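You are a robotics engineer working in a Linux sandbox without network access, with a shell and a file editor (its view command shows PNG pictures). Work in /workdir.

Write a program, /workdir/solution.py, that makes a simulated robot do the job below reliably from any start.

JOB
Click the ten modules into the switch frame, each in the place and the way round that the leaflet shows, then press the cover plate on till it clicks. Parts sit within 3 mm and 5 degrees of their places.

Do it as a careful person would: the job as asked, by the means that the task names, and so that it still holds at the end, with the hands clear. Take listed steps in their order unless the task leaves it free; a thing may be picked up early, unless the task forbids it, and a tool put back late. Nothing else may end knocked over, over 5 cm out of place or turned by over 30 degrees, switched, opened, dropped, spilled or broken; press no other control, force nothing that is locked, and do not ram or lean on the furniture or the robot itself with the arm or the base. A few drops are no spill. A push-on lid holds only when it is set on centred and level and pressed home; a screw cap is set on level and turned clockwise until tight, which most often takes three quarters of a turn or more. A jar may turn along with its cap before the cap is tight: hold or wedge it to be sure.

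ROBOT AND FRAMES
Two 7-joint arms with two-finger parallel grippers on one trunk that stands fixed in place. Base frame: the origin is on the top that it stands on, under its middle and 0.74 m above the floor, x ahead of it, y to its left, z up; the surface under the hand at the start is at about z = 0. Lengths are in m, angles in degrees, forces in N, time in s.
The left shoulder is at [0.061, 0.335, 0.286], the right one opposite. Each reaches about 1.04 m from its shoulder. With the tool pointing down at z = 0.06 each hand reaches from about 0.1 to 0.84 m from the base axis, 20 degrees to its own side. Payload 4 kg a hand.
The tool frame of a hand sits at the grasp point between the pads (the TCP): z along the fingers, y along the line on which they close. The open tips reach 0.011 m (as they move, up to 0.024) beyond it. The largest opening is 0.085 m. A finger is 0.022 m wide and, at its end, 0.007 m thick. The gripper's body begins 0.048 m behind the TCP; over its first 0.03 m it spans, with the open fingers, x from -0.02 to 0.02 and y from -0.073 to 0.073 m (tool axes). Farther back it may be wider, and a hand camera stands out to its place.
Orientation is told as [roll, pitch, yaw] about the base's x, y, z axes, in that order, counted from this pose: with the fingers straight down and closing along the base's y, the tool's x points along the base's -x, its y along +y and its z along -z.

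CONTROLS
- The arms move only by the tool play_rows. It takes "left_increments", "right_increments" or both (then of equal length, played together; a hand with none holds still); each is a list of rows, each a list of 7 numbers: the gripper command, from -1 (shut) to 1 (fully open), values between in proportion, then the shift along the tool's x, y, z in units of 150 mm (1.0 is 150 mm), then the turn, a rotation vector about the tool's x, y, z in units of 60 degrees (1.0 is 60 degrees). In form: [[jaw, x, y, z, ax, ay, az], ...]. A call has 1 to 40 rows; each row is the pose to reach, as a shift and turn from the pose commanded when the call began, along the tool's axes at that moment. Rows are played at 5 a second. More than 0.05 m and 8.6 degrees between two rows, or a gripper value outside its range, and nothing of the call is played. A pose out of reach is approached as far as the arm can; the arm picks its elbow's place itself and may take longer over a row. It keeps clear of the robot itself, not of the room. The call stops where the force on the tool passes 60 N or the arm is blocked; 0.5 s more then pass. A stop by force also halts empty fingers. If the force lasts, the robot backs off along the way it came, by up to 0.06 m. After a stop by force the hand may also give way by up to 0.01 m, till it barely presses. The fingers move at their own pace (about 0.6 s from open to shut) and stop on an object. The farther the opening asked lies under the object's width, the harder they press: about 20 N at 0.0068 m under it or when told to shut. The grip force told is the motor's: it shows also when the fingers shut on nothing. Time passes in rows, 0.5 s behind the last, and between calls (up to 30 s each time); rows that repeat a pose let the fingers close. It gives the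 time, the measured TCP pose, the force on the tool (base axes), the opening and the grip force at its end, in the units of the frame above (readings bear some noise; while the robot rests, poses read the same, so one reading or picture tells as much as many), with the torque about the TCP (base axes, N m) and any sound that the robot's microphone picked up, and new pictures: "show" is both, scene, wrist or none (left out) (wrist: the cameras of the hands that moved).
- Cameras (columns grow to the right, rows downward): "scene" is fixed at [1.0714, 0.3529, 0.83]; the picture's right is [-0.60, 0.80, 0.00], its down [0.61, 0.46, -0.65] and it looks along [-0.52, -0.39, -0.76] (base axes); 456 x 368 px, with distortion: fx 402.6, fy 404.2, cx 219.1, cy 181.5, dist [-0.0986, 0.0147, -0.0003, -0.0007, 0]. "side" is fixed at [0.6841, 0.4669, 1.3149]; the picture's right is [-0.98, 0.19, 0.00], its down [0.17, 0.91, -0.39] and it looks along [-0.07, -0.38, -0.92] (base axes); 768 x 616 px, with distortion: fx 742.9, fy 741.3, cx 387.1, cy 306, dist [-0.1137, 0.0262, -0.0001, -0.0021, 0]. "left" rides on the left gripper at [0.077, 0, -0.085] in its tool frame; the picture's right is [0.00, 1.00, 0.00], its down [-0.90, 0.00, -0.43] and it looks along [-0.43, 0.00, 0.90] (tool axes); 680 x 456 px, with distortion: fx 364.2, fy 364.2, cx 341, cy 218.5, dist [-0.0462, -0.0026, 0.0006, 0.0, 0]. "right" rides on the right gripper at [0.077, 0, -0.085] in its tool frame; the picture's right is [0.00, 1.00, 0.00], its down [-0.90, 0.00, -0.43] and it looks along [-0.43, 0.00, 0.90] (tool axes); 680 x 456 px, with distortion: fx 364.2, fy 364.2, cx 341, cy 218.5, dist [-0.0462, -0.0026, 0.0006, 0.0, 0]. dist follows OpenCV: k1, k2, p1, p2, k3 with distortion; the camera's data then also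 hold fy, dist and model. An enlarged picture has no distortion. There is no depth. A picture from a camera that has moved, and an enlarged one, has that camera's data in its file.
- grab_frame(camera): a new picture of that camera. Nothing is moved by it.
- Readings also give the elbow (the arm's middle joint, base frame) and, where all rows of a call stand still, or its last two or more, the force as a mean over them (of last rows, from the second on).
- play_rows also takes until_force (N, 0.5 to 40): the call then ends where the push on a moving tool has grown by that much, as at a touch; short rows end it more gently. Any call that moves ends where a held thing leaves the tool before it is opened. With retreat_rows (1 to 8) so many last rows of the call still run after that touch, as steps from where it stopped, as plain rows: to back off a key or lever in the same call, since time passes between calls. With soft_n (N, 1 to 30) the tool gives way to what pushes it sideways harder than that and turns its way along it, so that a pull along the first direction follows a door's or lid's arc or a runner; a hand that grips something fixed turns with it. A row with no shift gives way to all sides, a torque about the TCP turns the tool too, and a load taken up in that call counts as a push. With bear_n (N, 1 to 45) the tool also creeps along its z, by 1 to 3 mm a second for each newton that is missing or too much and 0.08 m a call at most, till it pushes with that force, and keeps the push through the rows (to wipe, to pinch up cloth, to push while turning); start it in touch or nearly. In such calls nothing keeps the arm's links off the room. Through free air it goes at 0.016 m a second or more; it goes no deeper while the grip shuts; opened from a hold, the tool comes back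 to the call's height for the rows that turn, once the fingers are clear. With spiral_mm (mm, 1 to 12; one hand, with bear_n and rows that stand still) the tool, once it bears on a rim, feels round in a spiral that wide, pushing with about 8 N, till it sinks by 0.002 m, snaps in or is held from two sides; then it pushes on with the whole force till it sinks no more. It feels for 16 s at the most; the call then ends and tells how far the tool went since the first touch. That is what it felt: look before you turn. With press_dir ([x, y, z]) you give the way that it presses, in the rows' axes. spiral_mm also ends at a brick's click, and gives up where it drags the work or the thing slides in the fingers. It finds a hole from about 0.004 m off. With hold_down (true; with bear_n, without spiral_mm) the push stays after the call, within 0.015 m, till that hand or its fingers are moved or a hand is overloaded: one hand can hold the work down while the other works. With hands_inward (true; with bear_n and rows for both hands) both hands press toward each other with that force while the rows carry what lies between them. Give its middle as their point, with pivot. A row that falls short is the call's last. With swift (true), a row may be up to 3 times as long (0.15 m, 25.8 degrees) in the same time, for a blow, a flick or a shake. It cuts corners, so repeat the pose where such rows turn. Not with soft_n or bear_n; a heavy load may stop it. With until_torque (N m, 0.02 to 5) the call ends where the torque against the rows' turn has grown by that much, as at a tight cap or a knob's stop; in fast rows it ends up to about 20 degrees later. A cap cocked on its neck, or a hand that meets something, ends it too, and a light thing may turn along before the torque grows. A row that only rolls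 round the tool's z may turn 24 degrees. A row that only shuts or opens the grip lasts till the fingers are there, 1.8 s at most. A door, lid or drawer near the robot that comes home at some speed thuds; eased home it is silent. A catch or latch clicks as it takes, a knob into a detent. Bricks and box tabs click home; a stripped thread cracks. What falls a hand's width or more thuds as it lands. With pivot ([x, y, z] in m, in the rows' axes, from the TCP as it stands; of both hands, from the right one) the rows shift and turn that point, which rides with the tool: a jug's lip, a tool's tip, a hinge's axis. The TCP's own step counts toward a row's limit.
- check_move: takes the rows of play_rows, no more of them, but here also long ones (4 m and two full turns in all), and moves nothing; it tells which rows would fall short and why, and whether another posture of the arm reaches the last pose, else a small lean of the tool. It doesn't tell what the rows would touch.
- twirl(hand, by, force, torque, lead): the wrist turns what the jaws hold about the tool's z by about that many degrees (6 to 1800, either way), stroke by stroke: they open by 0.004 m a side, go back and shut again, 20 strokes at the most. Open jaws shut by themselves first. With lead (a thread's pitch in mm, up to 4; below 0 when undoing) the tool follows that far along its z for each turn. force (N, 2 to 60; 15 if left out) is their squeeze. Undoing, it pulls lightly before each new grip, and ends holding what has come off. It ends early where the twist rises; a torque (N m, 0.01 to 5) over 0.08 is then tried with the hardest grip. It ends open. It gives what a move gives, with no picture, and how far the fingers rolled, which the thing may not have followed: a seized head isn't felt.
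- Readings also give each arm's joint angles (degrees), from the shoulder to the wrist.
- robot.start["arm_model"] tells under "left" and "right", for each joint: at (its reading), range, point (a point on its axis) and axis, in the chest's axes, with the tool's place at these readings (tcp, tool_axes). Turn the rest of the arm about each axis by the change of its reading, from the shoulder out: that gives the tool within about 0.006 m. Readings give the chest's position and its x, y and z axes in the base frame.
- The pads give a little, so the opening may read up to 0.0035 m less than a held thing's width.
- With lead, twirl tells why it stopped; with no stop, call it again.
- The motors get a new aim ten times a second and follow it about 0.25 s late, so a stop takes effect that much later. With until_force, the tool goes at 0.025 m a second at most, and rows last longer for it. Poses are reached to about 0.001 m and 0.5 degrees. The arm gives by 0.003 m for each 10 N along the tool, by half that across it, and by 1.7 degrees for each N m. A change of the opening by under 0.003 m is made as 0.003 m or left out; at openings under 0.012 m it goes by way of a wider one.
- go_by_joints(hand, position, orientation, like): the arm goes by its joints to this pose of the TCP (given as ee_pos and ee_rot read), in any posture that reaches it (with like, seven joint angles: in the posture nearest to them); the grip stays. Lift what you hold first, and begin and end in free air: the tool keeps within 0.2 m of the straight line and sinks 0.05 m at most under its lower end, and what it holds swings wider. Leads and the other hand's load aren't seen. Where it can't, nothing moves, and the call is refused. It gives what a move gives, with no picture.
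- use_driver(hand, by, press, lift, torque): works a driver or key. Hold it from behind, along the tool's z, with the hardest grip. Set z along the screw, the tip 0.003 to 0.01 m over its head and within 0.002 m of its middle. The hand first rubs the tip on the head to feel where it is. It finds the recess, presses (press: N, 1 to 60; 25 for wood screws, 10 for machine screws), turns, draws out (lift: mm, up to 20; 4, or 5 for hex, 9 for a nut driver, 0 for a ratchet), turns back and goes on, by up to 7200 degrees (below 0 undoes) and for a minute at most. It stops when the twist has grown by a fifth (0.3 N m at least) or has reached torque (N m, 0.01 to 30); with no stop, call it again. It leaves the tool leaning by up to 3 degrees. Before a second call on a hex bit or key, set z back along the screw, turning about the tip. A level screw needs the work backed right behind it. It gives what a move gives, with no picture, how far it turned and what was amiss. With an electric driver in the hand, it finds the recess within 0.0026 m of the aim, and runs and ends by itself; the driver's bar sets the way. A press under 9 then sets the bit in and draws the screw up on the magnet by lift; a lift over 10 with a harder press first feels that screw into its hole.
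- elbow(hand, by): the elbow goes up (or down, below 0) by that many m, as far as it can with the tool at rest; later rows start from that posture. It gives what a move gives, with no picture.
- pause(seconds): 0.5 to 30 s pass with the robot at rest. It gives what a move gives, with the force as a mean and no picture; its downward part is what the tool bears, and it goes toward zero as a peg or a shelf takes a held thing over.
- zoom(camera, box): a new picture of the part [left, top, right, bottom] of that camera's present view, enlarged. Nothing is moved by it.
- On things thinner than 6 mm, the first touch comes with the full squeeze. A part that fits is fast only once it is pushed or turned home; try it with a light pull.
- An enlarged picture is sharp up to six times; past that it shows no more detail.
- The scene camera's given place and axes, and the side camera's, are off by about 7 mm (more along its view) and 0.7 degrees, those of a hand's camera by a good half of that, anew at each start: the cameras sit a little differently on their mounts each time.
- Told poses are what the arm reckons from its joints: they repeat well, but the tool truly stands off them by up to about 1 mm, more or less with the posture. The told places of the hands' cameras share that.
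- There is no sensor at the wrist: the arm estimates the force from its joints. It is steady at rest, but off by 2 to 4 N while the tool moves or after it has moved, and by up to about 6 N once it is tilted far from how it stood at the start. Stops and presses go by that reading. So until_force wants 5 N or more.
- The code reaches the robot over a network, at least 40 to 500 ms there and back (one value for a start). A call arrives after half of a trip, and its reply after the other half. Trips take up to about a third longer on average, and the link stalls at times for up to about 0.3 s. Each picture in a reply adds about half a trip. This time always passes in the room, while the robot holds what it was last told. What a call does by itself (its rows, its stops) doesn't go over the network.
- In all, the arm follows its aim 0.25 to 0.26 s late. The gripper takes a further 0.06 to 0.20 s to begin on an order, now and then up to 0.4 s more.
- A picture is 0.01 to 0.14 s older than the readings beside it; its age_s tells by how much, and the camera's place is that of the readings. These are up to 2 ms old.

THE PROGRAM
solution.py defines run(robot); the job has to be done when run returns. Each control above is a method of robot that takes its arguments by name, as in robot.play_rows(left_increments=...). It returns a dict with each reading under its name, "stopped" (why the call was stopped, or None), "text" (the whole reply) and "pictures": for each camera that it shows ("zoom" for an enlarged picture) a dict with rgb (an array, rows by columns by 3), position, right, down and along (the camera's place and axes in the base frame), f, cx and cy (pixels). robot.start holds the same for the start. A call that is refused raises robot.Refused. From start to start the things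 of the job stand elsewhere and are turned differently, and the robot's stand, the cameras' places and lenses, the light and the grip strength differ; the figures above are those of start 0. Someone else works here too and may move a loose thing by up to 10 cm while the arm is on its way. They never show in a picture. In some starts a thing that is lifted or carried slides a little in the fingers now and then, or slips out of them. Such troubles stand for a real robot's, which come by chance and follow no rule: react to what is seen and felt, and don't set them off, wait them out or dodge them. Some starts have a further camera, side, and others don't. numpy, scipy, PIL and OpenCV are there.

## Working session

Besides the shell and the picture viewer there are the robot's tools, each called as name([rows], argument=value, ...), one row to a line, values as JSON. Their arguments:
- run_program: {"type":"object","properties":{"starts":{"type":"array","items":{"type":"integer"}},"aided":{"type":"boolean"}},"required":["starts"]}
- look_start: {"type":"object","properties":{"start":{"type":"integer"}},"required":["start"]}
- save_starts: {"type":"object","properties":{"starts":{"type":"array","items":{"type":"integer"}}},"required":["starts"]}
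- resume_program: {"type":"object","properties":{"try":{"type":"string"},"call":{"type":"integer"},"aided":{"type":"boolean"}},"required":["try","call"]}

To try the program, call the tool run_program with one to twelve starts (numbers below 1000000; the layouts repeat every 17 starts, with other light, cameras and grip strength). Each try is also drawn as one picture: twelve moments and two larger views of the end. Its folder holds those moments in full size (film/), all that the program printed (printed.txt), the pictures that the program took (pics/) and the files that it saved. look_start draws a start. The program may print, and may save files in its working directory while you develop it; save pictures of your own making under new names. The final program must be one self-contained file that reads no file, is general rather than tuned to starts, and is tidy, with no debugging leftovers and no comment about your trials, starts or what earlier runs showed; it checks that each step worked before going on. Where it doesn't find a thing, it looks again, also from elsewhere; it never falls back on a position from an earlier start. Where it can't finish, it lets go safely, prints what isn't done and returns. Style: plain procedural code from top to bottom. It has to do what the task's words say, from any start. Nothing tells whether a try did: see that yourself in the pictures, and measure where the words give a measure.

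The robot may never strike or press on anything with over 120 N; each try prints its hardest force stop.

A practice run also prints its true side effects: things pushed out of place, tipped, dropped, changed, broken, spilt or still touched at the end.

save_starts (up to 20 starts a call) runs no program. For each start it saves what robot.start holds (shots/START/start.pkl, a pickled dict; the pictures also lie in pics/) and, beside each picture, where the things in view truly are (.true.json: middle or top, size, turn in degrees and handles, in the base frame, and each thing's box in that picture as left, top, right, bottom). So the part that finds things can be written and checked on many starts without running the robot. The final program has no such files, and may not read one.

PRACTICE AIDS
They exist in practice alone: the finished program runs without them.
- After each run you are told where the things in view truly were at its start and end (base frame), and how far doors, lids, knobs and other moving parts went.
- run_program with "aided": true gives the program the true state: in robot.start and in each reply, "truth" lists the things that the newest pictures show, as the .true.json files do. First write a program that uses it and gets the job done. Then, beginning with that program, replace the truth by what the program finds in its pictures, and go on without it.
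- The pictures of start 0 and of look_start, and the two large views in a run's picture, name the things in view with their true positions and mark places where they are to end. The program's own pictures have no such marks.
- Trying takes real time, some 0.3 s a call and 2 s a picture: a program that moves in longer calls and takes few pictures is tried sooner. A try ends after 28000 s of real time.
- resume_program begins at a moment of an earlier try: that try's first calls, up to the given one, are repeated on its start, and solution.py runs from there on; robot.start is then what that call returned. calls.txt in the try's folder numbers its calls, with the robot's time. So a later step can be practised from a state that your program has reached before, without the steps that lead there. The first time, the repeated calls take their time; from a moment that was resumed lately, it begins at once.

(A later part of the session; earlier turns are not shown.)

View /workdir/view/cal.png

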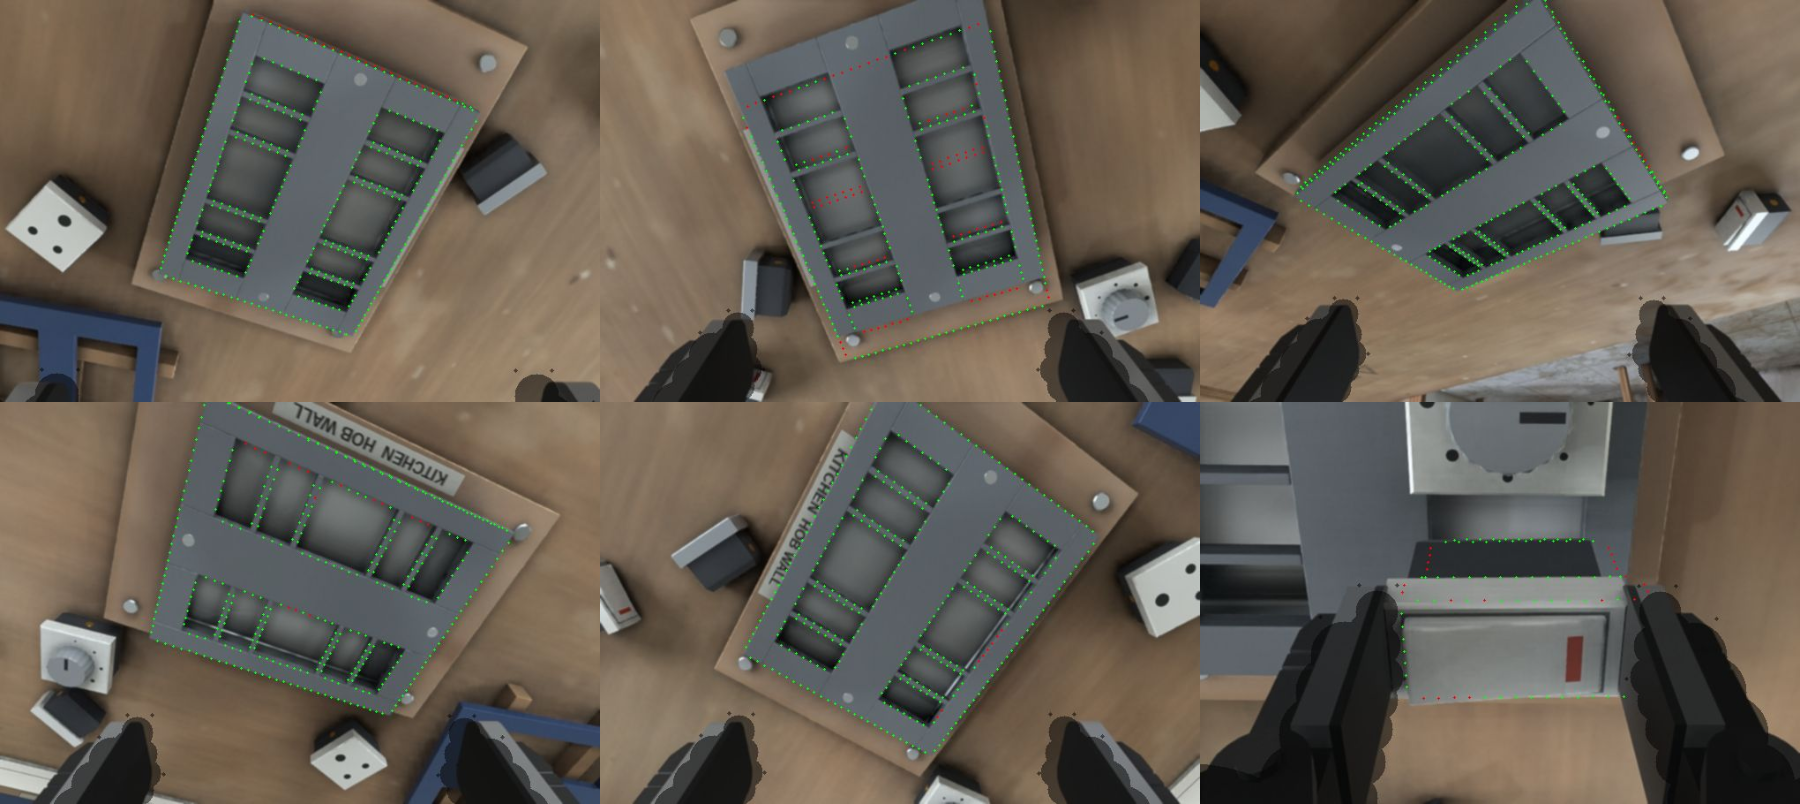

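```bash
cd /workdir && ls src dev runs | head -150 && cat src/62_survey.py src/50_see.py
```

```text
dev:
aid.py
build.py
cal1.py
cal2.py
cases.py
col.py
collect.py
dragtest.py
drop.py
ed.py
faces.py
faces2.py
faces3.py
faces4.py
helds.py
heldset.py
hl.py
kin0.py
leaf.py
log.py
mont.py
names.py
prof.py
reach.py
rect.py
refs.py
replay.py
res.py
rp.py
s1.py
s2.py
s3.py
st.py
t1.py
t2.py
t_map.py
tr.py
x1.py
x2.py
x3.py
xkin.py
xlib.py

runs:
002_start0
003_start0
005_start0
006_start0
007_start0
008_start0
008_start16
008_start54321
009_start1
009_start16
009_start54321
010_start54321
011_start0
011_start16
011_start54321
012_start54321
013_start2
013_start3
013_start4
014_start2
014_start3
014_start4
015_start3
015_start5
015_start6
015_start7
016_start10
016_start16
016_start4
016_start8
016_start9
017_start11
017_start12
017_start13
017_start14
017_start15
017_start18
018_start20
018_start21
018_start22
018_start23
018_start24
018_start25
018_start29
018_start31
019_start26
019_start27
019_start30
019_start33
019_start48
020_start14
021_start43
021_start44
021_start45
021_start47
021_start49
021_start51
021_start53
021_start65
021_start67
021_start84
022_start21
022_start27
022_start43
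022_start44
022_start51
022_start84
023_start13
023_start26
023_start33
023_start48
024_start27
024_start30
024_start45
024_start48
025_start30
026_start30
027_start102
027_start1029
027_start1132
027_start1235
027_start205
027_start308
027_start411
027_start514
027_start617
027_start720
027_start823
027_start926
028_start1029
029_start1338
029_start1441
029_start1544
029_start1647
029_start1750
029_start20011
029_start31337
029_start40404
029_start55555
029_start60606
029_start70707
029_start80808

src:
00_head.py


# ---------------------------------------------------------------- the survey

def cells_in(blocks, margin=0):
    """The map cells under these blocks or within the margin of them."""
    mask = np.zeros(CELLS.shape[:2], np.uint8)
    for corners in block_corners(grown(blocks, margin)):
        indices = ((corners[:, :2] - CELLS[0, 0]) / CELL).round().astype(np.int32)
        cv2.fillConvexPoly(mask, cv2.convexHull(np.ascontiguousarray(indices[:, ::-1])), 1)
    return mask > 0


def work_area():
    """The cells of the bench that a hand can reach."""
    taken = [block(world.wall, (-2, -0.03, 0), (2, 1, 0)),
             block(world.leaflet, (-LEAFLET_WIDTH / 2, 0, 0), (LEAFLET_WIDTH / 2, LEAFLET_DEPTH, 0))]
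    taken += [beam(a, b, radius) for a, b, radius in stand() if a[2] == 0]
    in_reach = np.any([cells_near(arm.shoulder, 0.98) for arm in world.arms.values()], 0) & (CELLS[..., 0] > 0)
    return (cv2.erode(np.uint8(world.bench), np.ones((15, 15))) > 0) & in_reach & ~cells_in(taken, 0.008)


def survey(focus):
    """Takes wide views from above, first round the focus, until all the work area has been seen.

    After each one it yields the views so far and the cells that they have seen steeply.
    """
    unseen, views = work_area(), []
    seen = np.zeros_like(unseen)
    nearness = np.exp(-np.linalg.norm(CELLS - focus[:2], axis=2) / 0.25)
    while unseen.sum() > 100:
        crowd = cv2.GaussianBlur(np.float32(unseen), (0, 0), 0.08 / CELL) * unseen * nearness
        aim = cells_at(0).reshape(-1, 3)[crowd.argmax()]
        unseen &= ~cells_near(aim, 0.08)
        try:
            view = wide_view(bring_camera(aim, 0.45))
        except Setback:
            continue
        camera = eye(view)[:3, 3]
        open_pixels = view.open & ~silhouette(view, block_corners(furniture()))
        seen |= cells_near(camera, camera[2]) & (sample(open_pixels, project(view, cells_at(0))) > 0.99)
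        unseen = opened(unseen & ~seen & ~cells_in(furniture()), 4)
        views.append(view)
        yield views, seen


def find_flat_part(view, shape, guess, radius):
    """The pose of the frame or cover near a rough guess, or None."""
    T = guess
    for heights, yaws, within, cell in (([0], range(-90, 90, 2), radius, 2), (range(-9, 10, 2), (-1, 0, 1), 0.008, 1)):
        guesses = [(shape, T @ flat_pose(0, 0, height * MM, yaw)) for height, yaw in grid(heights, yaws)]
        _, T = search([view], guesses, shift_grid(within, cell * MM), cell * MM)[0]
    T, match = fit([view], shape, T, leeway((3, 3, 3), (1, 1, 2)), reaches=(2, 1.5, 1, 0.7, 0.4))
    return T if support(match) > 0.7 and match.visible.sum() > 60 else None


def levelled(T, height):
    return flat_pose(T[0, 3], T[1, 3], height, heading(T[:, 0]))


def calibrate(hand):
    """Looks at the frame from several sides, and finds how the camera sits on the hand and where the frame is."""
    views, seen, guess = [], [], world.frame
    inward = heading(guess[:3, 3] - world.arms[hand].shoulder)
    for distance, lean, side in ((0.36, 13, 0), (0.24, 25, 90), (0.22, 45, 0), (0.24, 25, -90), (0.24, 13, 180)):
        wanted = turn(Z, inward + side) @ turn(Y, -lean) @ -Z
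        try:
            bring_camera(guess[:3, 3], distance, [hand], (lean, lean - 13, lean + 13),
                         inward + side + np.arange(-40, 41, 10), wish=lambda along: 3 * np.linalg.norm(along - wanted))
        except Setback:
            continue
        view = close_view(hand, guess[:3, 3], 0.12)
        T = find_flat_part(view, FRAME, guess, 0.04)
        if T is not None:
            views.append(view)
            seen.append(T)
            guess = levelled(T, FRAME_HEIGHT)
    if len(views) < 3:
        raise Setback("the frame was not seen well enough")
    frame_freedom, mount_freedom = leeway((20, 20, 0.1), (0, 0, 5)), leeway((4, 4, 4), (0.7, 0.7, 0.7))

    def residuals(x):
        frame, error = nudged(guess, frame_freedom @ x[:6]), nudged(pose(), mount_freedom @ x[6:])
        misfits = [misfit(view, FRAME, frame, match, view.told @ error) / (2 * MM) for view, match in sights]
        return np.concatenate(misfits + [x])

    for _ in range(2):
        sights = [(view, match_edges(view, FRAME, T, 0.5 * MM)) for view, T in zip(views, seen)]
        x = least_squares(residuals, np.zeros(12)).x
        world.mount_errors[hand] = nudged(pose(), mount_freedom @ x[6:])
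        world.frame = nudged(guess, frame_freedom @ x[:6])
        seen = [fit([view], FRAME, world.frame, leeway((1, 1, 1), (0.2, 0.2, 0.3)), reaches=(1.5, 1, 0.6))[0]
                for view in views]
    return views


def with_label_in_front(frame, views):
    """The frame's pose turned so that its label, a pale strip on the board, lies toward -y."""
    pale = []
    for side in (-1, 1):
        strip = grid(np.arange(-45, 46, 3) * MM, side * np.arange(74, 81, 2) * MM, [BOARD_HEIGHT - FRAME_HEIGHT])
        points = apply(frame, strip)
        flags = []
        for view in views:
            pixels = [project(view, points)]
            visible = (sample(view.open, pixels)[0] > 0.99) & ~hidden(points, eye(view)[:3, 3], FRAME, frame)
            flags += list(sample(wood_pixels(view), pixels)[0][visible] < 0.5)
        pale.append(np.mean(flags) if flags else 0)
    if abs(pale[0] - pale[1]) < 0.2:
        raise Setback("the frame's label was not found")
    return frame if pale[0] > pale[1] else frame @ HALF_TURN


def find_frame():
    """Finds the frame, and on it how the hands' cameras sit."""
    for views, _ in survey(apply(world.leaflet, -0.25 * Y)):
        guess = rough_frame(views)
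        if guess is not None:
            try:
                world.frame = guess
                hand = working_hand()
                close_views = calibrate(hand) + calibrate(other_hand(hand))
                world.frame = with_label_in_front(world.frame, close_views)
                return
            except Setback:
                world.frame = None
    raise Setback("the frame was not found")


def blobs(views, seen):
    """What stands on the seen cells of the bench beside the known things, as blocks."""
    _, solid = bench_map(views, 0.012, grown(big_things() + all_part_blocks(), 3 * MM))
    solid = opened(solid & seen & work_area() & ~cells_in(furniture()), 3)
    count, labels = cv2.connectedComponents(np.uint8(solid))
    found = []
    for label in range(1, count):
        middle, size, yaw = cv2.minAreaRect(np.float32(CELLS[labels == label]))
        if np.sum(labels == label) >= 20:
            half = np.array(size) / 2 + CELL
            found.append(block(flat_pose(*middle, 0, yaw), (*-half, 0), (*half, 0.04)))
    return found


def judge(view, shape, T, match):
    """How well a part at T explains the picture: edges all round it and no wood inside; then, wood outside."""
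    mask = silhouette(view, [apply(T, corners) for corners in shape.solids])
    sides = [sample(mask, [match.pixels + side * 0.8 * MM * match.scale * match.normals])[0] > 0.5 for side in (-1, 1)]
    rim = match.visible & (sides[0] != sides[1])
    round_it = strengths(match)[rim].mean() if rim.sum() > 12 else 0
    depth = cv2.distanceTransform(mask, cv2.DIST_L2, 3) - cv2.distanceTransform(1 - mask, cv2.DIST_L2, 3)
    depth, wood = depth / match.scale / MM, wood_pixels(view)
    brightness = view.rgb[..., 1] / world.wood_colours[view.camera][1]
    inside = share(wood & (brightness > 0.42) & (brightness < 1.5), (depth > 1) & (view.open > 0))
    outside = share(wood, (depth < -1) & (depth > -4) & (view.open > 0))
    return round_it - min(2 * inside, 0.3), 0.5 * outside + 0.3 * support(match)


def find_module(view, point, radius=0.025):
    """The module that lies within the radius of this point of the bench, or None."""
    guesses = [(shape, flat_pose(*point[:2], 0, yaw) @ rest_pose(shape, way)) for shape, way in product(MODULE, WAYS)
               for yaw in range(0, 180 if way in ("upright", "face") else 360, 8)]
    covers = big_things()
    uncovered = 1 - silhouette(view, block_corners(covers))
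    tried, choices = [], []
    for shape, T in search([view], guesses, shift_grid(radius, MM), 1.2 * MM, lambda _: uncovered):
        if len(tried) < 16 and not any(shape is earlier and apart(T, place)[1] < 20 for earlier, place in tried):
            tried.append((shape, T))
            T, match = fit([view], shape, T, leeway((3, 3, 0.5), (0.2, 0.2, 5)), screens=stacked(covers))
            module = make_part(shape, T)
            usual = module.way == "upright" or (module.way == "side" and not module.double)
            choices.append((sum(judge(view, shape, T, match)) + 0.1 * usual, module))
    score, module = max(choices, key=first)
    return module if score > 1.4 and not cells_in(leaflet_blocks())[cells_near(middle_of(module), CELL)].any() else None


def face_choices(view, module):
    """How badly each kind of face fits the module each way round, the best first: error, kind and pose."""
    light = WOOD / world.wood_colours[view.camera]
    choices = []
    for kind, patches in FACES.items():
        if (kind in DOUBLE_KINDS) != module.double:
            continue
        points = (np.array([patch[:3] for patch in patches]) + grid(*[(-1, -0.5, 0, 0.5, 1)] * 2, [0])[:, None]) * MM
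        for yaw in range(0, 180 if kind == "blank" else 360, 90 if module.double else 180):
            T = module.pose @ pose(axes=turn(Z, yaw))
            pixels = project(view, apply(T, points))
            errors = np.log((sample(view.rgb, pixels) * light + 15) / (np.array([patch[3] for patch in patches]) + 15))
            errors -= 0.6 * errors.mean(1, keepdims=True)
            choices.append((np.sqrt(np.mean(errors ** 2, axis=(1, 2))).min(), kind, T))
    return sorted(choices, key=first)


def read_face(view, module):
    """The kind of an upright module and its pose with y toward the top of its face, or None if that is unclear."""
    best, second = face_choices(view, module)[:2]
    return best[1:] if best[0] < 0.22 and best[0] < 0.7 * second[0] else None


def sees(hand, point, spare=None, lean=37):
    """Whether the hand's camera, where it is now, has a steep and open view of the point. Spare is the part there."""
    camera = world.cameras[hand]
    T = tool(hand) @ camera.mount
    local, ray = apply(np.linalg.inv(T), point), T[:3, 3] - point
    pixel = local[:2] / local[2] * camera.f + camera.centre
    line = np.linspace([*point + 0.05 * ray / np.linalg.norm(ray), 0.025], [*point + 0.9 * ray, 0.01], 12)
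    steep = ray[2] > np.cos(np.radians(lean)) * np.linalg.norm(ray)
    in_picture = local[2] > 0 and 60 < pixel[0] < camera.size[0] - 60 and 60 < pixel[1] < camera.centre[1] + 30
    return steep and in_picture and clearance(line, obstacles(hand, spare)) > 0


def missing_shapes():
    counts = [sum(module.shape is shape for module in world.modules) for shape in MODULE]
    return [shape for shape, count, wanted in zip(MODULE, counts, (8, 2)) if count < wanted]


def note_module(module):
    """Keeps a module that has been found, in place of a loose one that was thought to lie there."""
    same = [other for other in world.modules if np.linalg.norm(middle_of(module) - middle_of(other)) < 0.018]
    spot = cells_near(middle_of(module), 0.01)
    world.clutter = [thing for thing in world.clutter if not cells_in([thing])[spot].any()]
    if not any(other.slot for other in same):
        world.modules = [other for other in world.modules if all(other is not each for each in same)] + [module]


def find_modules(views, seen, examined):
    """Looks closely at each unknown thing in these views that is not yet among the examined places.

    What is no module counts as clutter.
    """
    elsewhere = [thing for thing in world.clutter if seen[cells_in([thing])].mean() < 0.5]
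    while True:
        things = blobs(views, seen)
        world.clutter = elsewhere + things
        points = [T[:3, 3] * [1, 1, 0.6] for T, half in things if half.max() < 0.07 and troubles_at(T[:3, 3]) < 3]
        points = [point for point in points if all(np.linalg.norm(point - other) > 0.01 for other in examined)]
        if not points or not missing_shapes():
            return
        hand = working_hand()
        point = max(points, key=lambda point: sees(hand, point))
        examined.append(point)
        if not sees(hand, point):
            hand = bring_camera(point, 0.4)
        module = find_module(close_view(hand, point, 0.055), point)
        if module and np.linalg.norm(middle_of(module) - point) > 0.018:
            module = find_module(close_view(hand, middle_of(module), 0.055), middle_of(module))
        if module:
            note_module(module)


# ---------------------------------------------------------------- pictures

def make_view(camera, picture):
    """A picture freed of distortion, with its camera's told pose and the pixels that the arms leave open."""
    rgb, f, centre = picture["rgb"], picture["f"], np.array([picture["cx"], picture["cy"]])
    if "dist" in picture:
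        lens, plain = (np.array([[f, 0, centre[0]], [0, fy, centre[1]], [0, 0, 1]]) for fy in (picture["fy"], f))
        maps = cv2.initUndistortRectifyMap(lens, np.array(picture["dist"]), None, plain, rgb.shape[1::-1], cv2.CV_32FC1)
        rgb = cv2.remap(rgb, *maps, cv2.INTER_LINEAR, borderMode=cv2.BORDER_REPLICATE)
    axes = Rotation.from_matrix(np.c_[picture["right"], picture["down"], picture["along"]]).as_matrix()
    smooth = cv2.GaussianBlur(rgb.astype(np.float32), (0, 0), 0.8)
    view = SimpleNamespace(camera=camera, told=pose(picture["position"], axes), f=f, centre=centre, rgb=smooth,
                           log=np.log(smooth + 15), open=np.ones(rgb.shape[:2], np.uint8))
    balls = [placed(tool(hand), hand_balls(opening(hand))) for hand in HANDS]
    balls += [link_balls(hand, joints(hand), 0.1)[0] for hand in HANDS]
    balls = np.vstack(balls + [np.linspace([*a, radius], [*b, radius], 20) for a, b, radius in stand()])
    depths = (balls[:, :3] - view.told[:3, 3]) @ axes[:, 2]
    for middle, radius, depth in zip(project(view, balls[:, :3]), balls[:, 3], depths):
        if depth > radius + 0.02:
            cv2.circle(view.open, middle.round().astype(int).tolist(), int(1.15 * f * radius / depth) + 2, 0, -1)
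    return view


def eye(view):
    """The camera's pose, with what has been learnt of how it really sits."""
    return view.told @ world.mount_errors.get(view.camera, np.eye(4))


def project(view, points, camera_pose=None):
    local = apply(np.linalg.inv(eye(view) if camera_pose is None else camera_pose), points)
    return local[..., :2] / np.maximum(local[..., 2:], 0.01) * view.f + view.centre


def sample(image, pixels):
    """The image at these places (a table of columns and rows), and zero outside it."""
    return cv2.remap(np.asarray(image, np.float32), np.asarray(pixels, np.float32), None, cv2.INTER_LINEAR)


def silhouette(view, solids):
    """The pixels covered by convex solids, each given by its corners."""
    mask = np.zeros_like(view.open)
    for corners in solids:
        pixels = np.clip(project(view, corners), -9999, 9999).round().astype(np.int32)
        cv2.fillConvexPoly(mask, cv2.convexHull(pixels), 1)
    return mask


def block_corners(blocks):
    return [apply(T, grid(*[(-1, 1)] * 3) * half) for T, half in blocks]


def tint(rgb):
    """Colour without brightness: red against blue, and green against both."""
    log = np.log(rgb + 6)
    return np.stack([log[..., 0] - log[..., 2], 2 * log[..., 1] - log[..., 0] - log[..., 2]], -1)


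def learn_wood(view):
    """Takes the warmest large part of a wide picture for the bench."""
    tints = tint(view.rgb[::3, ::3]).reshape(-1, 2)
    warm = tints[tints[:, 0] > np.percentile(tints[:, 0], 95) - 0.15]
    if len(warm) >= world.wood_counts.get(view.camera, 0) or np.median(warm[:, 0]) > world.wood[view.camera][0] + 0.15:
        world.wood[view.camera], world.wood_counts[view.camera] = np.median(warm, 0), len(warm)
        world.wood_colours[view.camera] = np.median(view.rgb[wood_pixels(view)], 0)


def off_wood(view):
    return tint(view.rgb) - world.wood[view.camera]


def wood_pixels(view):
    difference = off_wood(view)
    return (np.linalg.norm(difference, axis=-1) < 0.23) & (view.open > 0)


def wide_view(hand):
    view = make_view(hand, command("grab_frame", camera=hand)["pictures"][hand])
    learn_wood(view)
    return view


def close_view(hand, point, radius):
    """An enlarged picture of what lies within this radius of the point."""
    camera = world.cameras[hand]
    local = apply(np.linalg.inv(tool(hand) @ camera.mount), point)
    middle, half = local[:2] / local[2] * camera.f + camera.centre, radius / local[2] * camera.f
    low, high = np.clip([middle - half, middle + half], 0, camera.size).astype(int)
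    return make_view(hand, command("zoom", camera=hand, box=low.tolist() + high.tolist())["pictures"]["zoom"])


def camera_choices(hand, point, distance, leans, yaws, wish):
    """The poses from which this hand's camera can look at the point: cost, hand, tool pose and posture."""
    blocks, balls = obstacles(hand), hand_balls(opening(hand))
    back = np.linalg.inv(world.cameras[hand].mount)
    for lean, yaw in grid(leans, yaws):
        axes = turn(Z, yaw) @ turn(Y, -lean)
        along = -axes[:, 2]
        T = pose(point - distance * along, axes @ turn(Y, -7) @ np.c_[Y, X, -Z]) @ back
        if clearance(placed(T, balls), blocks) > 0.04:
            posture, cost = best_posture(hand, T, blocks, joints(hand))
            cost += (wish(along) if wish else lean / 15) + 1.5 * (hand in world.parked) + world.random.uniform(0, 0.5)
            if cost < np.inf:
                yield cost, hand, T, posture


def bring_camera(point, distance, hands=HANDS, leans=(0, 13, 25, 38), yaws=range(0, 360, 20), wish=None):
    """Brings a hand's camera to look at the point, if need be from farther off and at more of a slant.

    Wish may give a further cost for each viewing direction.
    """
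    for farther, more in ((0, 0), (0.07, 6), (0.14, 14)):
        choices = [choice for hand in hands
                   for choice in camera_choices(hand, point, distance + farther, np.add(leans, more), yaws, wish)]
        if choices:
            break
    _, hand, T, posture = cheapest(choices, "no camera can look there")
    take_turn(hand)
    travel(hand, T, posture)
    return hand


# ---------------------------------------------------------------- fitting shapes to edges

def edge_pixels(view, shape, T):
    """Where the shape's edge points lie in the picture, the normals there, and which can be seen."""
    points = apply(T, shape.points)
    pixels = project(view, points)
    along = project(view, points + MM * shape.tangents @ T[:3, :3].T) - pixels
    normals = along[:, ::-1] * [1, -1] / (np.linalg.norm(along, axis=1, keepdims=True) + 1e-9)
    return pixels, normals, ~hidden(points, eye(view)[:3, 3], shape, T)


def pixels_per_metre(view, point):
    return view.f / ((point - eye(view)[:3, 3]) @ eye(view)[:3, 2])


def match_edges(view, shape, T, reach, screens=None):
    """For each edge point of the shape, the best edge in the picture within about this reach.

    Screens are stacked blocks that may stand in front of the shape.
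    """
    pixels, normals, visible = edge_pixels(view, shape, T)
    visible &= sample(view.open, [pixels])[0] > 0.99
    if screens:
        visible &= ~screened(apply(T, shape.points), eye(view)[:3, 3], screens)
    scale = pixels_per_metre(view, T[:3, 3])
    width = max(reach * scale, 1.2)
    steps = np.arange(-int(2 * width) - 3, int(2 * width) + 4)
    lines = pixels[:, None] + steps[:, None] * normals[:, None]
    along = normals[:, None, ::-1] * [1, -1]
    profile = np.mean([cv2.remap(view.log, (lines + k * along).astype(np.float32), None, cv2.INTER_LINEAR,
                                 borderMode=cv2.BORDER_REPLICATE) for k in (-3, -1, 1, 3)], 0)
    slope = np.linalg.norm(profile[:, 2:] - profile[:, :-2], axis=2)
    before, here, after = slope[:, :-2], slope[:, 1:-1], slope[:, 2:]
    offsets = steps[2:-2] + np.clip(0.5 * (before - after) / np.minimum(before - 2 * here + after, -1e-6), -1, 1)
    peaks = (here >= before) & (here > after) & (here > 0.035)
    merit = peaks * np.sqrt(np.minimum(here / 0.3, 1)) * np.exp(-0.5 * (offsets / width) ** 2)
    best = np.arange(len(pixels)), merit.argmax(1)
    return SimpleNamespace(pixels=pixels, normals=normals, visible=visible, weights=merit[best] * visible,
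                           targets=np.sum(normals * pixels, 1) + offsets[best], scale=scale)


def misfit(view, shape, T, match, camera_pose=None):
    """Weighted distances in m between the shape's edge points and their matches."""
    pixels = project(view, apply(T, shape.points), camera_pose)
    return (np.sum(pixels * match.normals, 1) - match.targets) * match.weights / match.scale


def leeway(shifts, turns, axes=np.eye(3)):
    """How far a pose may be expected to be off: along (mm) and about (degrees) the given axes."""
    return np.kron(np.eye(2), axes) * np.r_[np.multiply(shifts, MM), np.radians(turns)]


def fit(views, shape, T, freedom, reaches=(3, 2, 1.2, 0.7, 0.4), screens=None):
    """Moves the shape from T, within its leeway, until its edges lie on those of the pictures.

    Returns the pose and the matches in the last picture.
    """
    step = np.zeros(6)
    for reach in np.multiply(reaches, MM):
        poses = [nudged(T, freedom @ (step + 0.01 * d)) for d in np.eye(7, 6, -1)]
        matches = [(view, match_edges(view, shape, poses[0], reach, screens)) for view in views]
        now, *moved = (np.hstack([misfit(view, shape, each, match) for view, match in matches]) / (1.5 * reach)
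                       for each in poses)
        slopes = (np.array(moved) - now) / 0.01
        step -= np.linalg.solve(slopes @ slopes.T + np.eye(6), slopes @ now + step)
    T = nudged(T, freedom @ step)
    return T, match_edges(views[-1], shape, T, 0.5 * MM, screens)


def share(flags, among):
    return np.sum(flags & among) / max(among.sum(), 1)


def support(match):
    """The share of the visible edge points that have an edge under them."""
    return share(match.weights > 0.25, match.visible)


def strengths(match):
    """For each edge point, how clear its edge is, from 0 to 1."""
    return np.minimum(match.weights / 0.6, 1)


def explained(match):
    """How many points' worth of the picture's edges the shape accounts for. Points that share an edge count once."""
    normals, pixels, targets = (each[match.visible] for each in (match.normals, match.pixels, match.targets))
    found = (pixels + normals * (targets - np.sum(pixels * normals, 1))[:, None]) / match.scale / MM
    gaps = found[:, None] - found
    sharing = (np.abs(np.sum(gaps * normals, 2)) < 0.4) * np.maximum(1 - np.linalg.norm(gaps, axis=2) / 3, 0)
    return np.sum(strengths(match)[match.visible] / sharing.sum(1))


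def shift_grid(radius, step, heights=(0,)):
    steps = np.arange(-int(radius / step), int(radius / step) + 1) * step
    return grid(steps, steps, heights)


def edge_windows(view, zoom, reach, worth):
    """For each of eight slants and each pixel of the picture at this zoom, the strength of such edges round about."""
    small, worth = (cv2.resize(image, None, fx=zoom, fy=zoom, interpolation=cv2.INTER_AREA)
                    for image in (view.log, np.float32(view.open * worth)))
    dx, dy = cv2.Sobel(small, -1, 1, 0), cv2.Sobel(small, -1, 0, 1)
    layers = []
    for angle in np.arange(8) * np.pi / 8:
        across, along = (np.linalg.norm(dx * np.cos(a) + dy * np.sin(a), axis=2) for a in (angle, angle + np.pi / 2))
        layer = np.sqrt(np.clip(across - along - 0.08, 0, 1)) * worth
        layers.append(np.pad(cv2.GaussianBlur(cv2.dilate(layer, np.ones((2, 2))), (0, 0), 0.8), reach))
    return sliding_window_view(np.float32(layers), (2 * reach + 1,) * 2, axis=(1, 2))


def search(views, guesses, shifts, cell, worth=lambda view: 1):
    """Moves each guess (shape, pose) by that one of the shifts with which it fits best. Returns them, the best first.

    Cell is the detail looked at. Worth may tell for each pixel of a view how much an edge there counts.
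    """
    middle = np.mean([apply(T, shape.middle) for shape, T in guesses], 0)
    lookups = []
    for view in views:
        zoom = 1 / (cell * pixels_per_metre(view, middle))
        offsets = ((project(view, middle + shifts) - project(view, middle)) * zoom).round().astype(int)
        reach = np.abs(offsets).max()
        windows = edge_windows(view, zoom, reach, worth(view))
        lookups.append((view, zoom, (offsets + reach) @ [1, 2 * reach + 1], windows))
    results = []
    for shape, T in guesses:
        scores = 0
        for view, zoom, offsets, windows in lookups:
            pixels, normals, visible = edge_pixels(view, shape, T)
            last = np.subtract(windows.shape[2:0:-1], 1)
            columns, rows = np.clip(pixels[visible] * zoom, 0, last).round().astype(int).T
            slants = np.round(np.arctan2(normals[visible, 1], normals[visible, 0]) * 8 / np.pi).astype(int) % 8
            scores += windows[slants, rows, columns].mean(0).take(offsets)
        results.append((-scores.max(), (shape, shifted(T, shifts[scores.argmax()]))))
    return [guess for _, guess in sorted(results, key=first)]
```

```bash
cd /workdir && cat src/00_head.py src/10_geom.py src/20_parts.py
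```

```text
"""Clicks ten modules into a switch frame as its leaflet shows, then presses the cover plate on.

Lengths are in m unless marked mm, angles in degrees. A pose is a 4 x 4 matrix in the base frame.
"""
from itertools import product
from types import SimpleNamespace

import cv2
import numpy as np
from numpy.lib.stride_tricks import sliding_window_view
from scipy.optimize import least_squares
from scipy.spatial import ConvexHull
from scipy.spatial.transform import Rotation

MM = 0.001
X, Y, Z = np.eye(3)
HANDS = ("left", "right")
DOWN = np.diag([-1.0, 1.0, -1.0])  # the tool's axes at zero roll, pitch and yaw
HALF_TURN = np.diag([-1.0, -1.0, 1.0, 1.0])
FULL_OPENING = 0.0852

# The leaflet, with the frame's label toward the reader: the top row, then the bottom row, left to right.
LEAFLET_ROWS = (("light switch", "light switch", "fan regulator", "light switch", "light switch"),
                ("power switch", "indicator", "socket", "blank", "charger"))

# All that is known of the robot and the room; run() fills it.
world = SimpleNamespace()


class Setback(Exception):
    """A step did not work out."""


# ---------------------------------------------------------------- poses

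def turn(axis, degrees):
    """Rotation matrix about an axis."""
    axis = np.asarray(axis, float)
    return Rotation.from_rotvec(axis / np.linalg.norm(axis) * np.radians(degrees)).as_matrix()


def axes_along(direction):
    """Axes whose z has this direction."""
    return Rotation.align_vectors([direction], [Z])[0].as_matrix()


def pose(position=(0, 0, 0), axes=np.eye(3)):
    result = np.eye(4)
    result[:3, :3], result[:3, 3] = axes, position
    return result


def flat_pose(x, y, z, yaw):
    return pose((x, y, z), turn(Z, yaw))


def apply(T, points):
    return np.asarray(points) @ T[:3, :3].T + T[:3, 3]


def shifted(T, shift):
    return pose(T[:3, 3] + shift, T[:3, :3])


def nudged(T, step):
    """T shifted by step[:3] and turned about its own origin by the rotation vector step[3:]."""
    return pose(T[:3, 3] + step[:3], Rotation.from_rotvec(step[3:]).as_matrix() @ T[:3, :3])


def apart(A, B):
    """Distance and angle between two poses."""
    angle = Rotation.from_matrix(A[:3, :3].T @ B[:3, :3]).magnitude()
    return np.linalg.norm(A[:3, 3] - B[:3, 3]), np.degrees(angle)


def heading(direction):
    return np.degrees(np.arctan2(direction[1], direction[0]))


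def first(entries):
    return entries[0]


def grid(*ranges):
    return np.stack(np.meshgrid(*ranges, indexing="ij"), -1).reshape(-1, len(ranges))


# ---------------------------------------------------------------- shapes

def ring(z, half_x, half_y, x=0, y=0):
    """Corners in m of a level rectangle given in mm."""
    return np.array([[x + a * half_x, y + b * half_y, z] for a, b in ((1, 1), (-1, 1), (-1, -1), (1, -1))]) * MM


def outline(corners):
    return list(zip(corners, np.roll(corners, -1, 0)))


def loft_edges(rings):
    edges = [edge for corners in rings for edge in outline(corners)]
    return edges + [edge for low, high in zip(rings, rings[1:]) for edge in zip(low, high)]


def make_shape(edges, solids, spacing):
    """A shape is a set of points along its edges, and the convex solids that can hide them."""
    points, tangents = [], []
    for a, b in edges:
        length = np.linalg.norm(b - a)
        count = int(length / spacing)
        for k in range(count if count > 1 else 0):
            points.append(a + (b - a) * (k + 1) / (count + 1))
            tangents.append((b - a) / length)
    solids = [np.vstack(solid) for solid in solids]
    corners = np.vstack(solids)
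    low, high = corners.min(0), corners.max(0)
    return SimpleNamespace(points=np.array(points), tangents=np.array(tangents), solids=solids, corners=corners,
                           planes=[np.unique(ConvexHull(solid).equations.round(6), axis=0) for solid in solids],
                           middle=(low + high) / 2, radius=np.linalg.norm(high - low) / 2)


def hidden(points, eye, shape, T):
    """Which points the shape, standing at T, hides from the eye."""
    back = np.linalg.inv(T)
    eye = apply(back, eye)
    rays = apply(back, points) - eye
    result = np.zeros(len(points), bool)
    for planes in shape.planes:
        rate = rays @ planes[:, :3].T
        cross = -(planes[:, :3] @ eye + planes[:, 3] + 0.1 * MM) / np.where(np.abs(rate) < 1e-9, 1e-9, rate)
        enter = np.where(rate <= -1e-9, cross, 0).max(1)
        leave = np.where(rate > -1e-9, cross, 1).min(1)
        result |= enter < np.minimum(leave, 1)
    return result


# ---------------------------------------------------------------- the parts

# A module's origin is the middle of its back, z points to its face and y to the top of its face.
FLANGE_LOW = 22 * MM  # the foot of the flange, which comes to lie on the frame
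WIDER = 11.25  # mm on either side, for a double module


def module_shape(wider):
    body = [ring(0, 7.7 + wider, 17.4), ring(4, 9.3 + wider, 19), ring(22, 9.3 + wider, 19)]
    flange = [ring(22, 11 + wider, 22.3), ring(30, 11 + wider, 22.3), ring(31, 10 + wider, 21.3)]
    return make_shape(loft_edges(body[1:]) + outline(body[0]) + loft_edges(flange[:2]), [body, flange], 3 * MM)


MODULE = module_shape(0), module_shape(WIDER)  # a single one and a double one

# What each face shows: x, y, z in mm, and the colour there in a light that makes the bench look like WOOD.
WOOD, WHITE, GREY, DARK, BLACK = (120, 95, 65), (190, 187, 160), (125, 127, 113), (62, 61, 54), (45, 45, 38)
RED, ORANGE, GREEN, BLUE = (175, 60, 45), (200, 120, 25), (80, 170, 70), (60, 100, 165)
FACES = {
    "light switch": [(0, 12.7, 32.5, RED), (0, 6, 33, WHITE), (0, -6, 34, WHITE), (0, -12.7, 34.5, WHITE)],
    "power switch": [(0, 12.7, 32.5, WHITE), (0, 6, 33, RED), (0, -6, 34, RED), (0, -12.7, 34.5, RED)],
    "indicator": [(0, 12, 34, ORANGE), (0, 6, 34, ORANGE), (0, -6, 31, WHITE), (0, -12, 31, WHITE)],
    "charger": [(3, 9, 31, BLUE), (-3, 9, 31, BLUE), (0, 0, 31, DARK), (0, -7, 31, DARK), (0, -12, 31, GREEN)],
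    "blank": [(0, y, 31, GREY) for y in (14, 12, 6, -6, -12, -14)],
    "socket": [(0, 11.5, 31, BLACK), (9.5, -9.5, 31, BLACK), (-9.5, -9.5, 31, BLACK), (0, 0, 31, WHITE)],
    "fan regulator": [(0, 9, 43, BLACK), (0, 4, 43, BLACK), (0, -7, 43, GREY), (7, 0, 43, GREY), (-17, 17, 31, WHITE)],
}
DOUBLE_KINDS = ("socket", "fan regulator")

# What stands out of a face: half x, half y and the height of its top in mm.
KNOBS = {"light switch": (8.5, 18, 35), "power switch": (8.5, 18, 35), "indicator": (6, 15, 34),
         "fan regulator": (13, 13, 43)}

# The frame's origin is the middle of its top, y points away from its label.
FRAME_HEIGHT, BOARD_HEIGHT = 48.4 * MM, 12 * MM
ROW_Y, SLOT_X = (36, -36), (-56.25, -33.75, 0, 33.75, 56.25)  # mm
SLOTS = list(product(range(2), range(5)))  # row and column


def frame_shape(filled=()):
    """The frame, with the flanges of modules in these slots."""
    rings = [ring(0, 83, 68), ring(-5, 83, 68)]
    solids = [rings[:]]
    for row, column in SLOTS:
        x, y = SLOT_X[column], ROW_Y[row]
        wider = 0 if x else WIDER
        if (row, column) in filled:
            rings.append(ring(8.5, 10.7 + wider, 22, x, y))
            solids.append([ring(0, 10.7 + wider, 22, x, y), rings[-1]])
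        else:
            rings.append(ring(0, 9.7 + wider, 19.4, x, y))
    return make_shape([edge for corners in rings for edge in outline(corners)], solids, 5 * MM)


FRAME = frame_shape()
FRAME_BARS = [(83, 16.6, 0, 0), (83, 6.3, 0, 61.7), (83, 6.3, 0, -61.7), (8.5, 68, 74.5, 0), (8.5, 68, -74.5, 0)]

# The cover's origin is the middle of its top. It lies on battens at first.
COVER_THICKNESS, COVER_BAR, BATTEN_HEIGHT = 8 * MM, 26.2 * MM, 18 * MM
COVER_RINGS = [ring(0, 89, 74), ring(-8, 89, 74)] + [ring(0, 68, 22.9, 0, y) for y in ROW_Y]
COVER_BARS = [(89, 13.1, 0, 0), (89, 7.55, 0, 66.45), (89, 7.55, 0, -66.45), (10.5, 74, 78.5, 0), (10.5, 74, -78.5, 0)]
COVER = make_shape([edge for corners in COVER_RINGS for edge in outline(corners)],
                   [[ring(0, *bar), ring(-8, *bar)] for bar in COVER_BARS], 5 * MM)

# The leaflet's origin is the middle of its front foot, y points to its back.
LEAFLET_WIDTH, LEAFLET_DEPTH, LEAFLET_HEIGHT, LEAFLET_LEAN = 0.42, 0.193, 0.265, 25

# The ways in which a part can lie on the bench.
WAYS = {"upright": np.eye(3), "side": turn(Y, -84.6), "end": turn(X, 79.6), "face": turn(Y, 180)}


def rest_pose(shape, way):
    """The pose in which the shape lies this way on the bench, with its middle over the origin."""
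    corners = shape.corners @ WAYS[way].T
    low, high = corners.min(0), corners.max(0)
    return pose(-np.append((low + high)[:2] / 2, low[2]), WAYS[way])


def way_of(T):
    return ("side", "end", "upright" if T[2, 2] > 0 else "face")[np.abs(T[2, :3]).argmax()]


def make_part(shape, T):
    """The record of a module or the cover."""
    return SimpleNamespace(shape=shape, pose=T, way=way_of(T), double=shape is MODULE[1], slot=None, clicked=False,
                           kind="cover" if shape is COVER else None, full_presses=0)


def middle_of(part):
    return apply(part.pose, part.shape.middle)


def lies_flat(part):
    """Whether the part rests on the bench itself."""
    rest = rest_pose(part.shape, part.way)
    slant = np.abs(np.abs(part.pose[2, :3]) - np.abs(rest[2, :3])).max()
    return abs(part.pose[2, 3] - rest[2, 3]) < 4 * MM and slant < 0.06


def is_stray(part):
    """Whether this is a module that has come to lie on top of something."""
    return part.shape is not COVER and part.slot is None and not lies_flat(part)


def troubles_at(point):
    """How many steps have failed with a part at this place."""
    return sum(np.linalg.norm(each[:2] - point[:2]) < 0.03 for each in world.troubles)


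def failures(part):
    return troubles_at(middle_of(part))


def parts():
    return world.modules + [world.cover] * (world.cover is not None)
```

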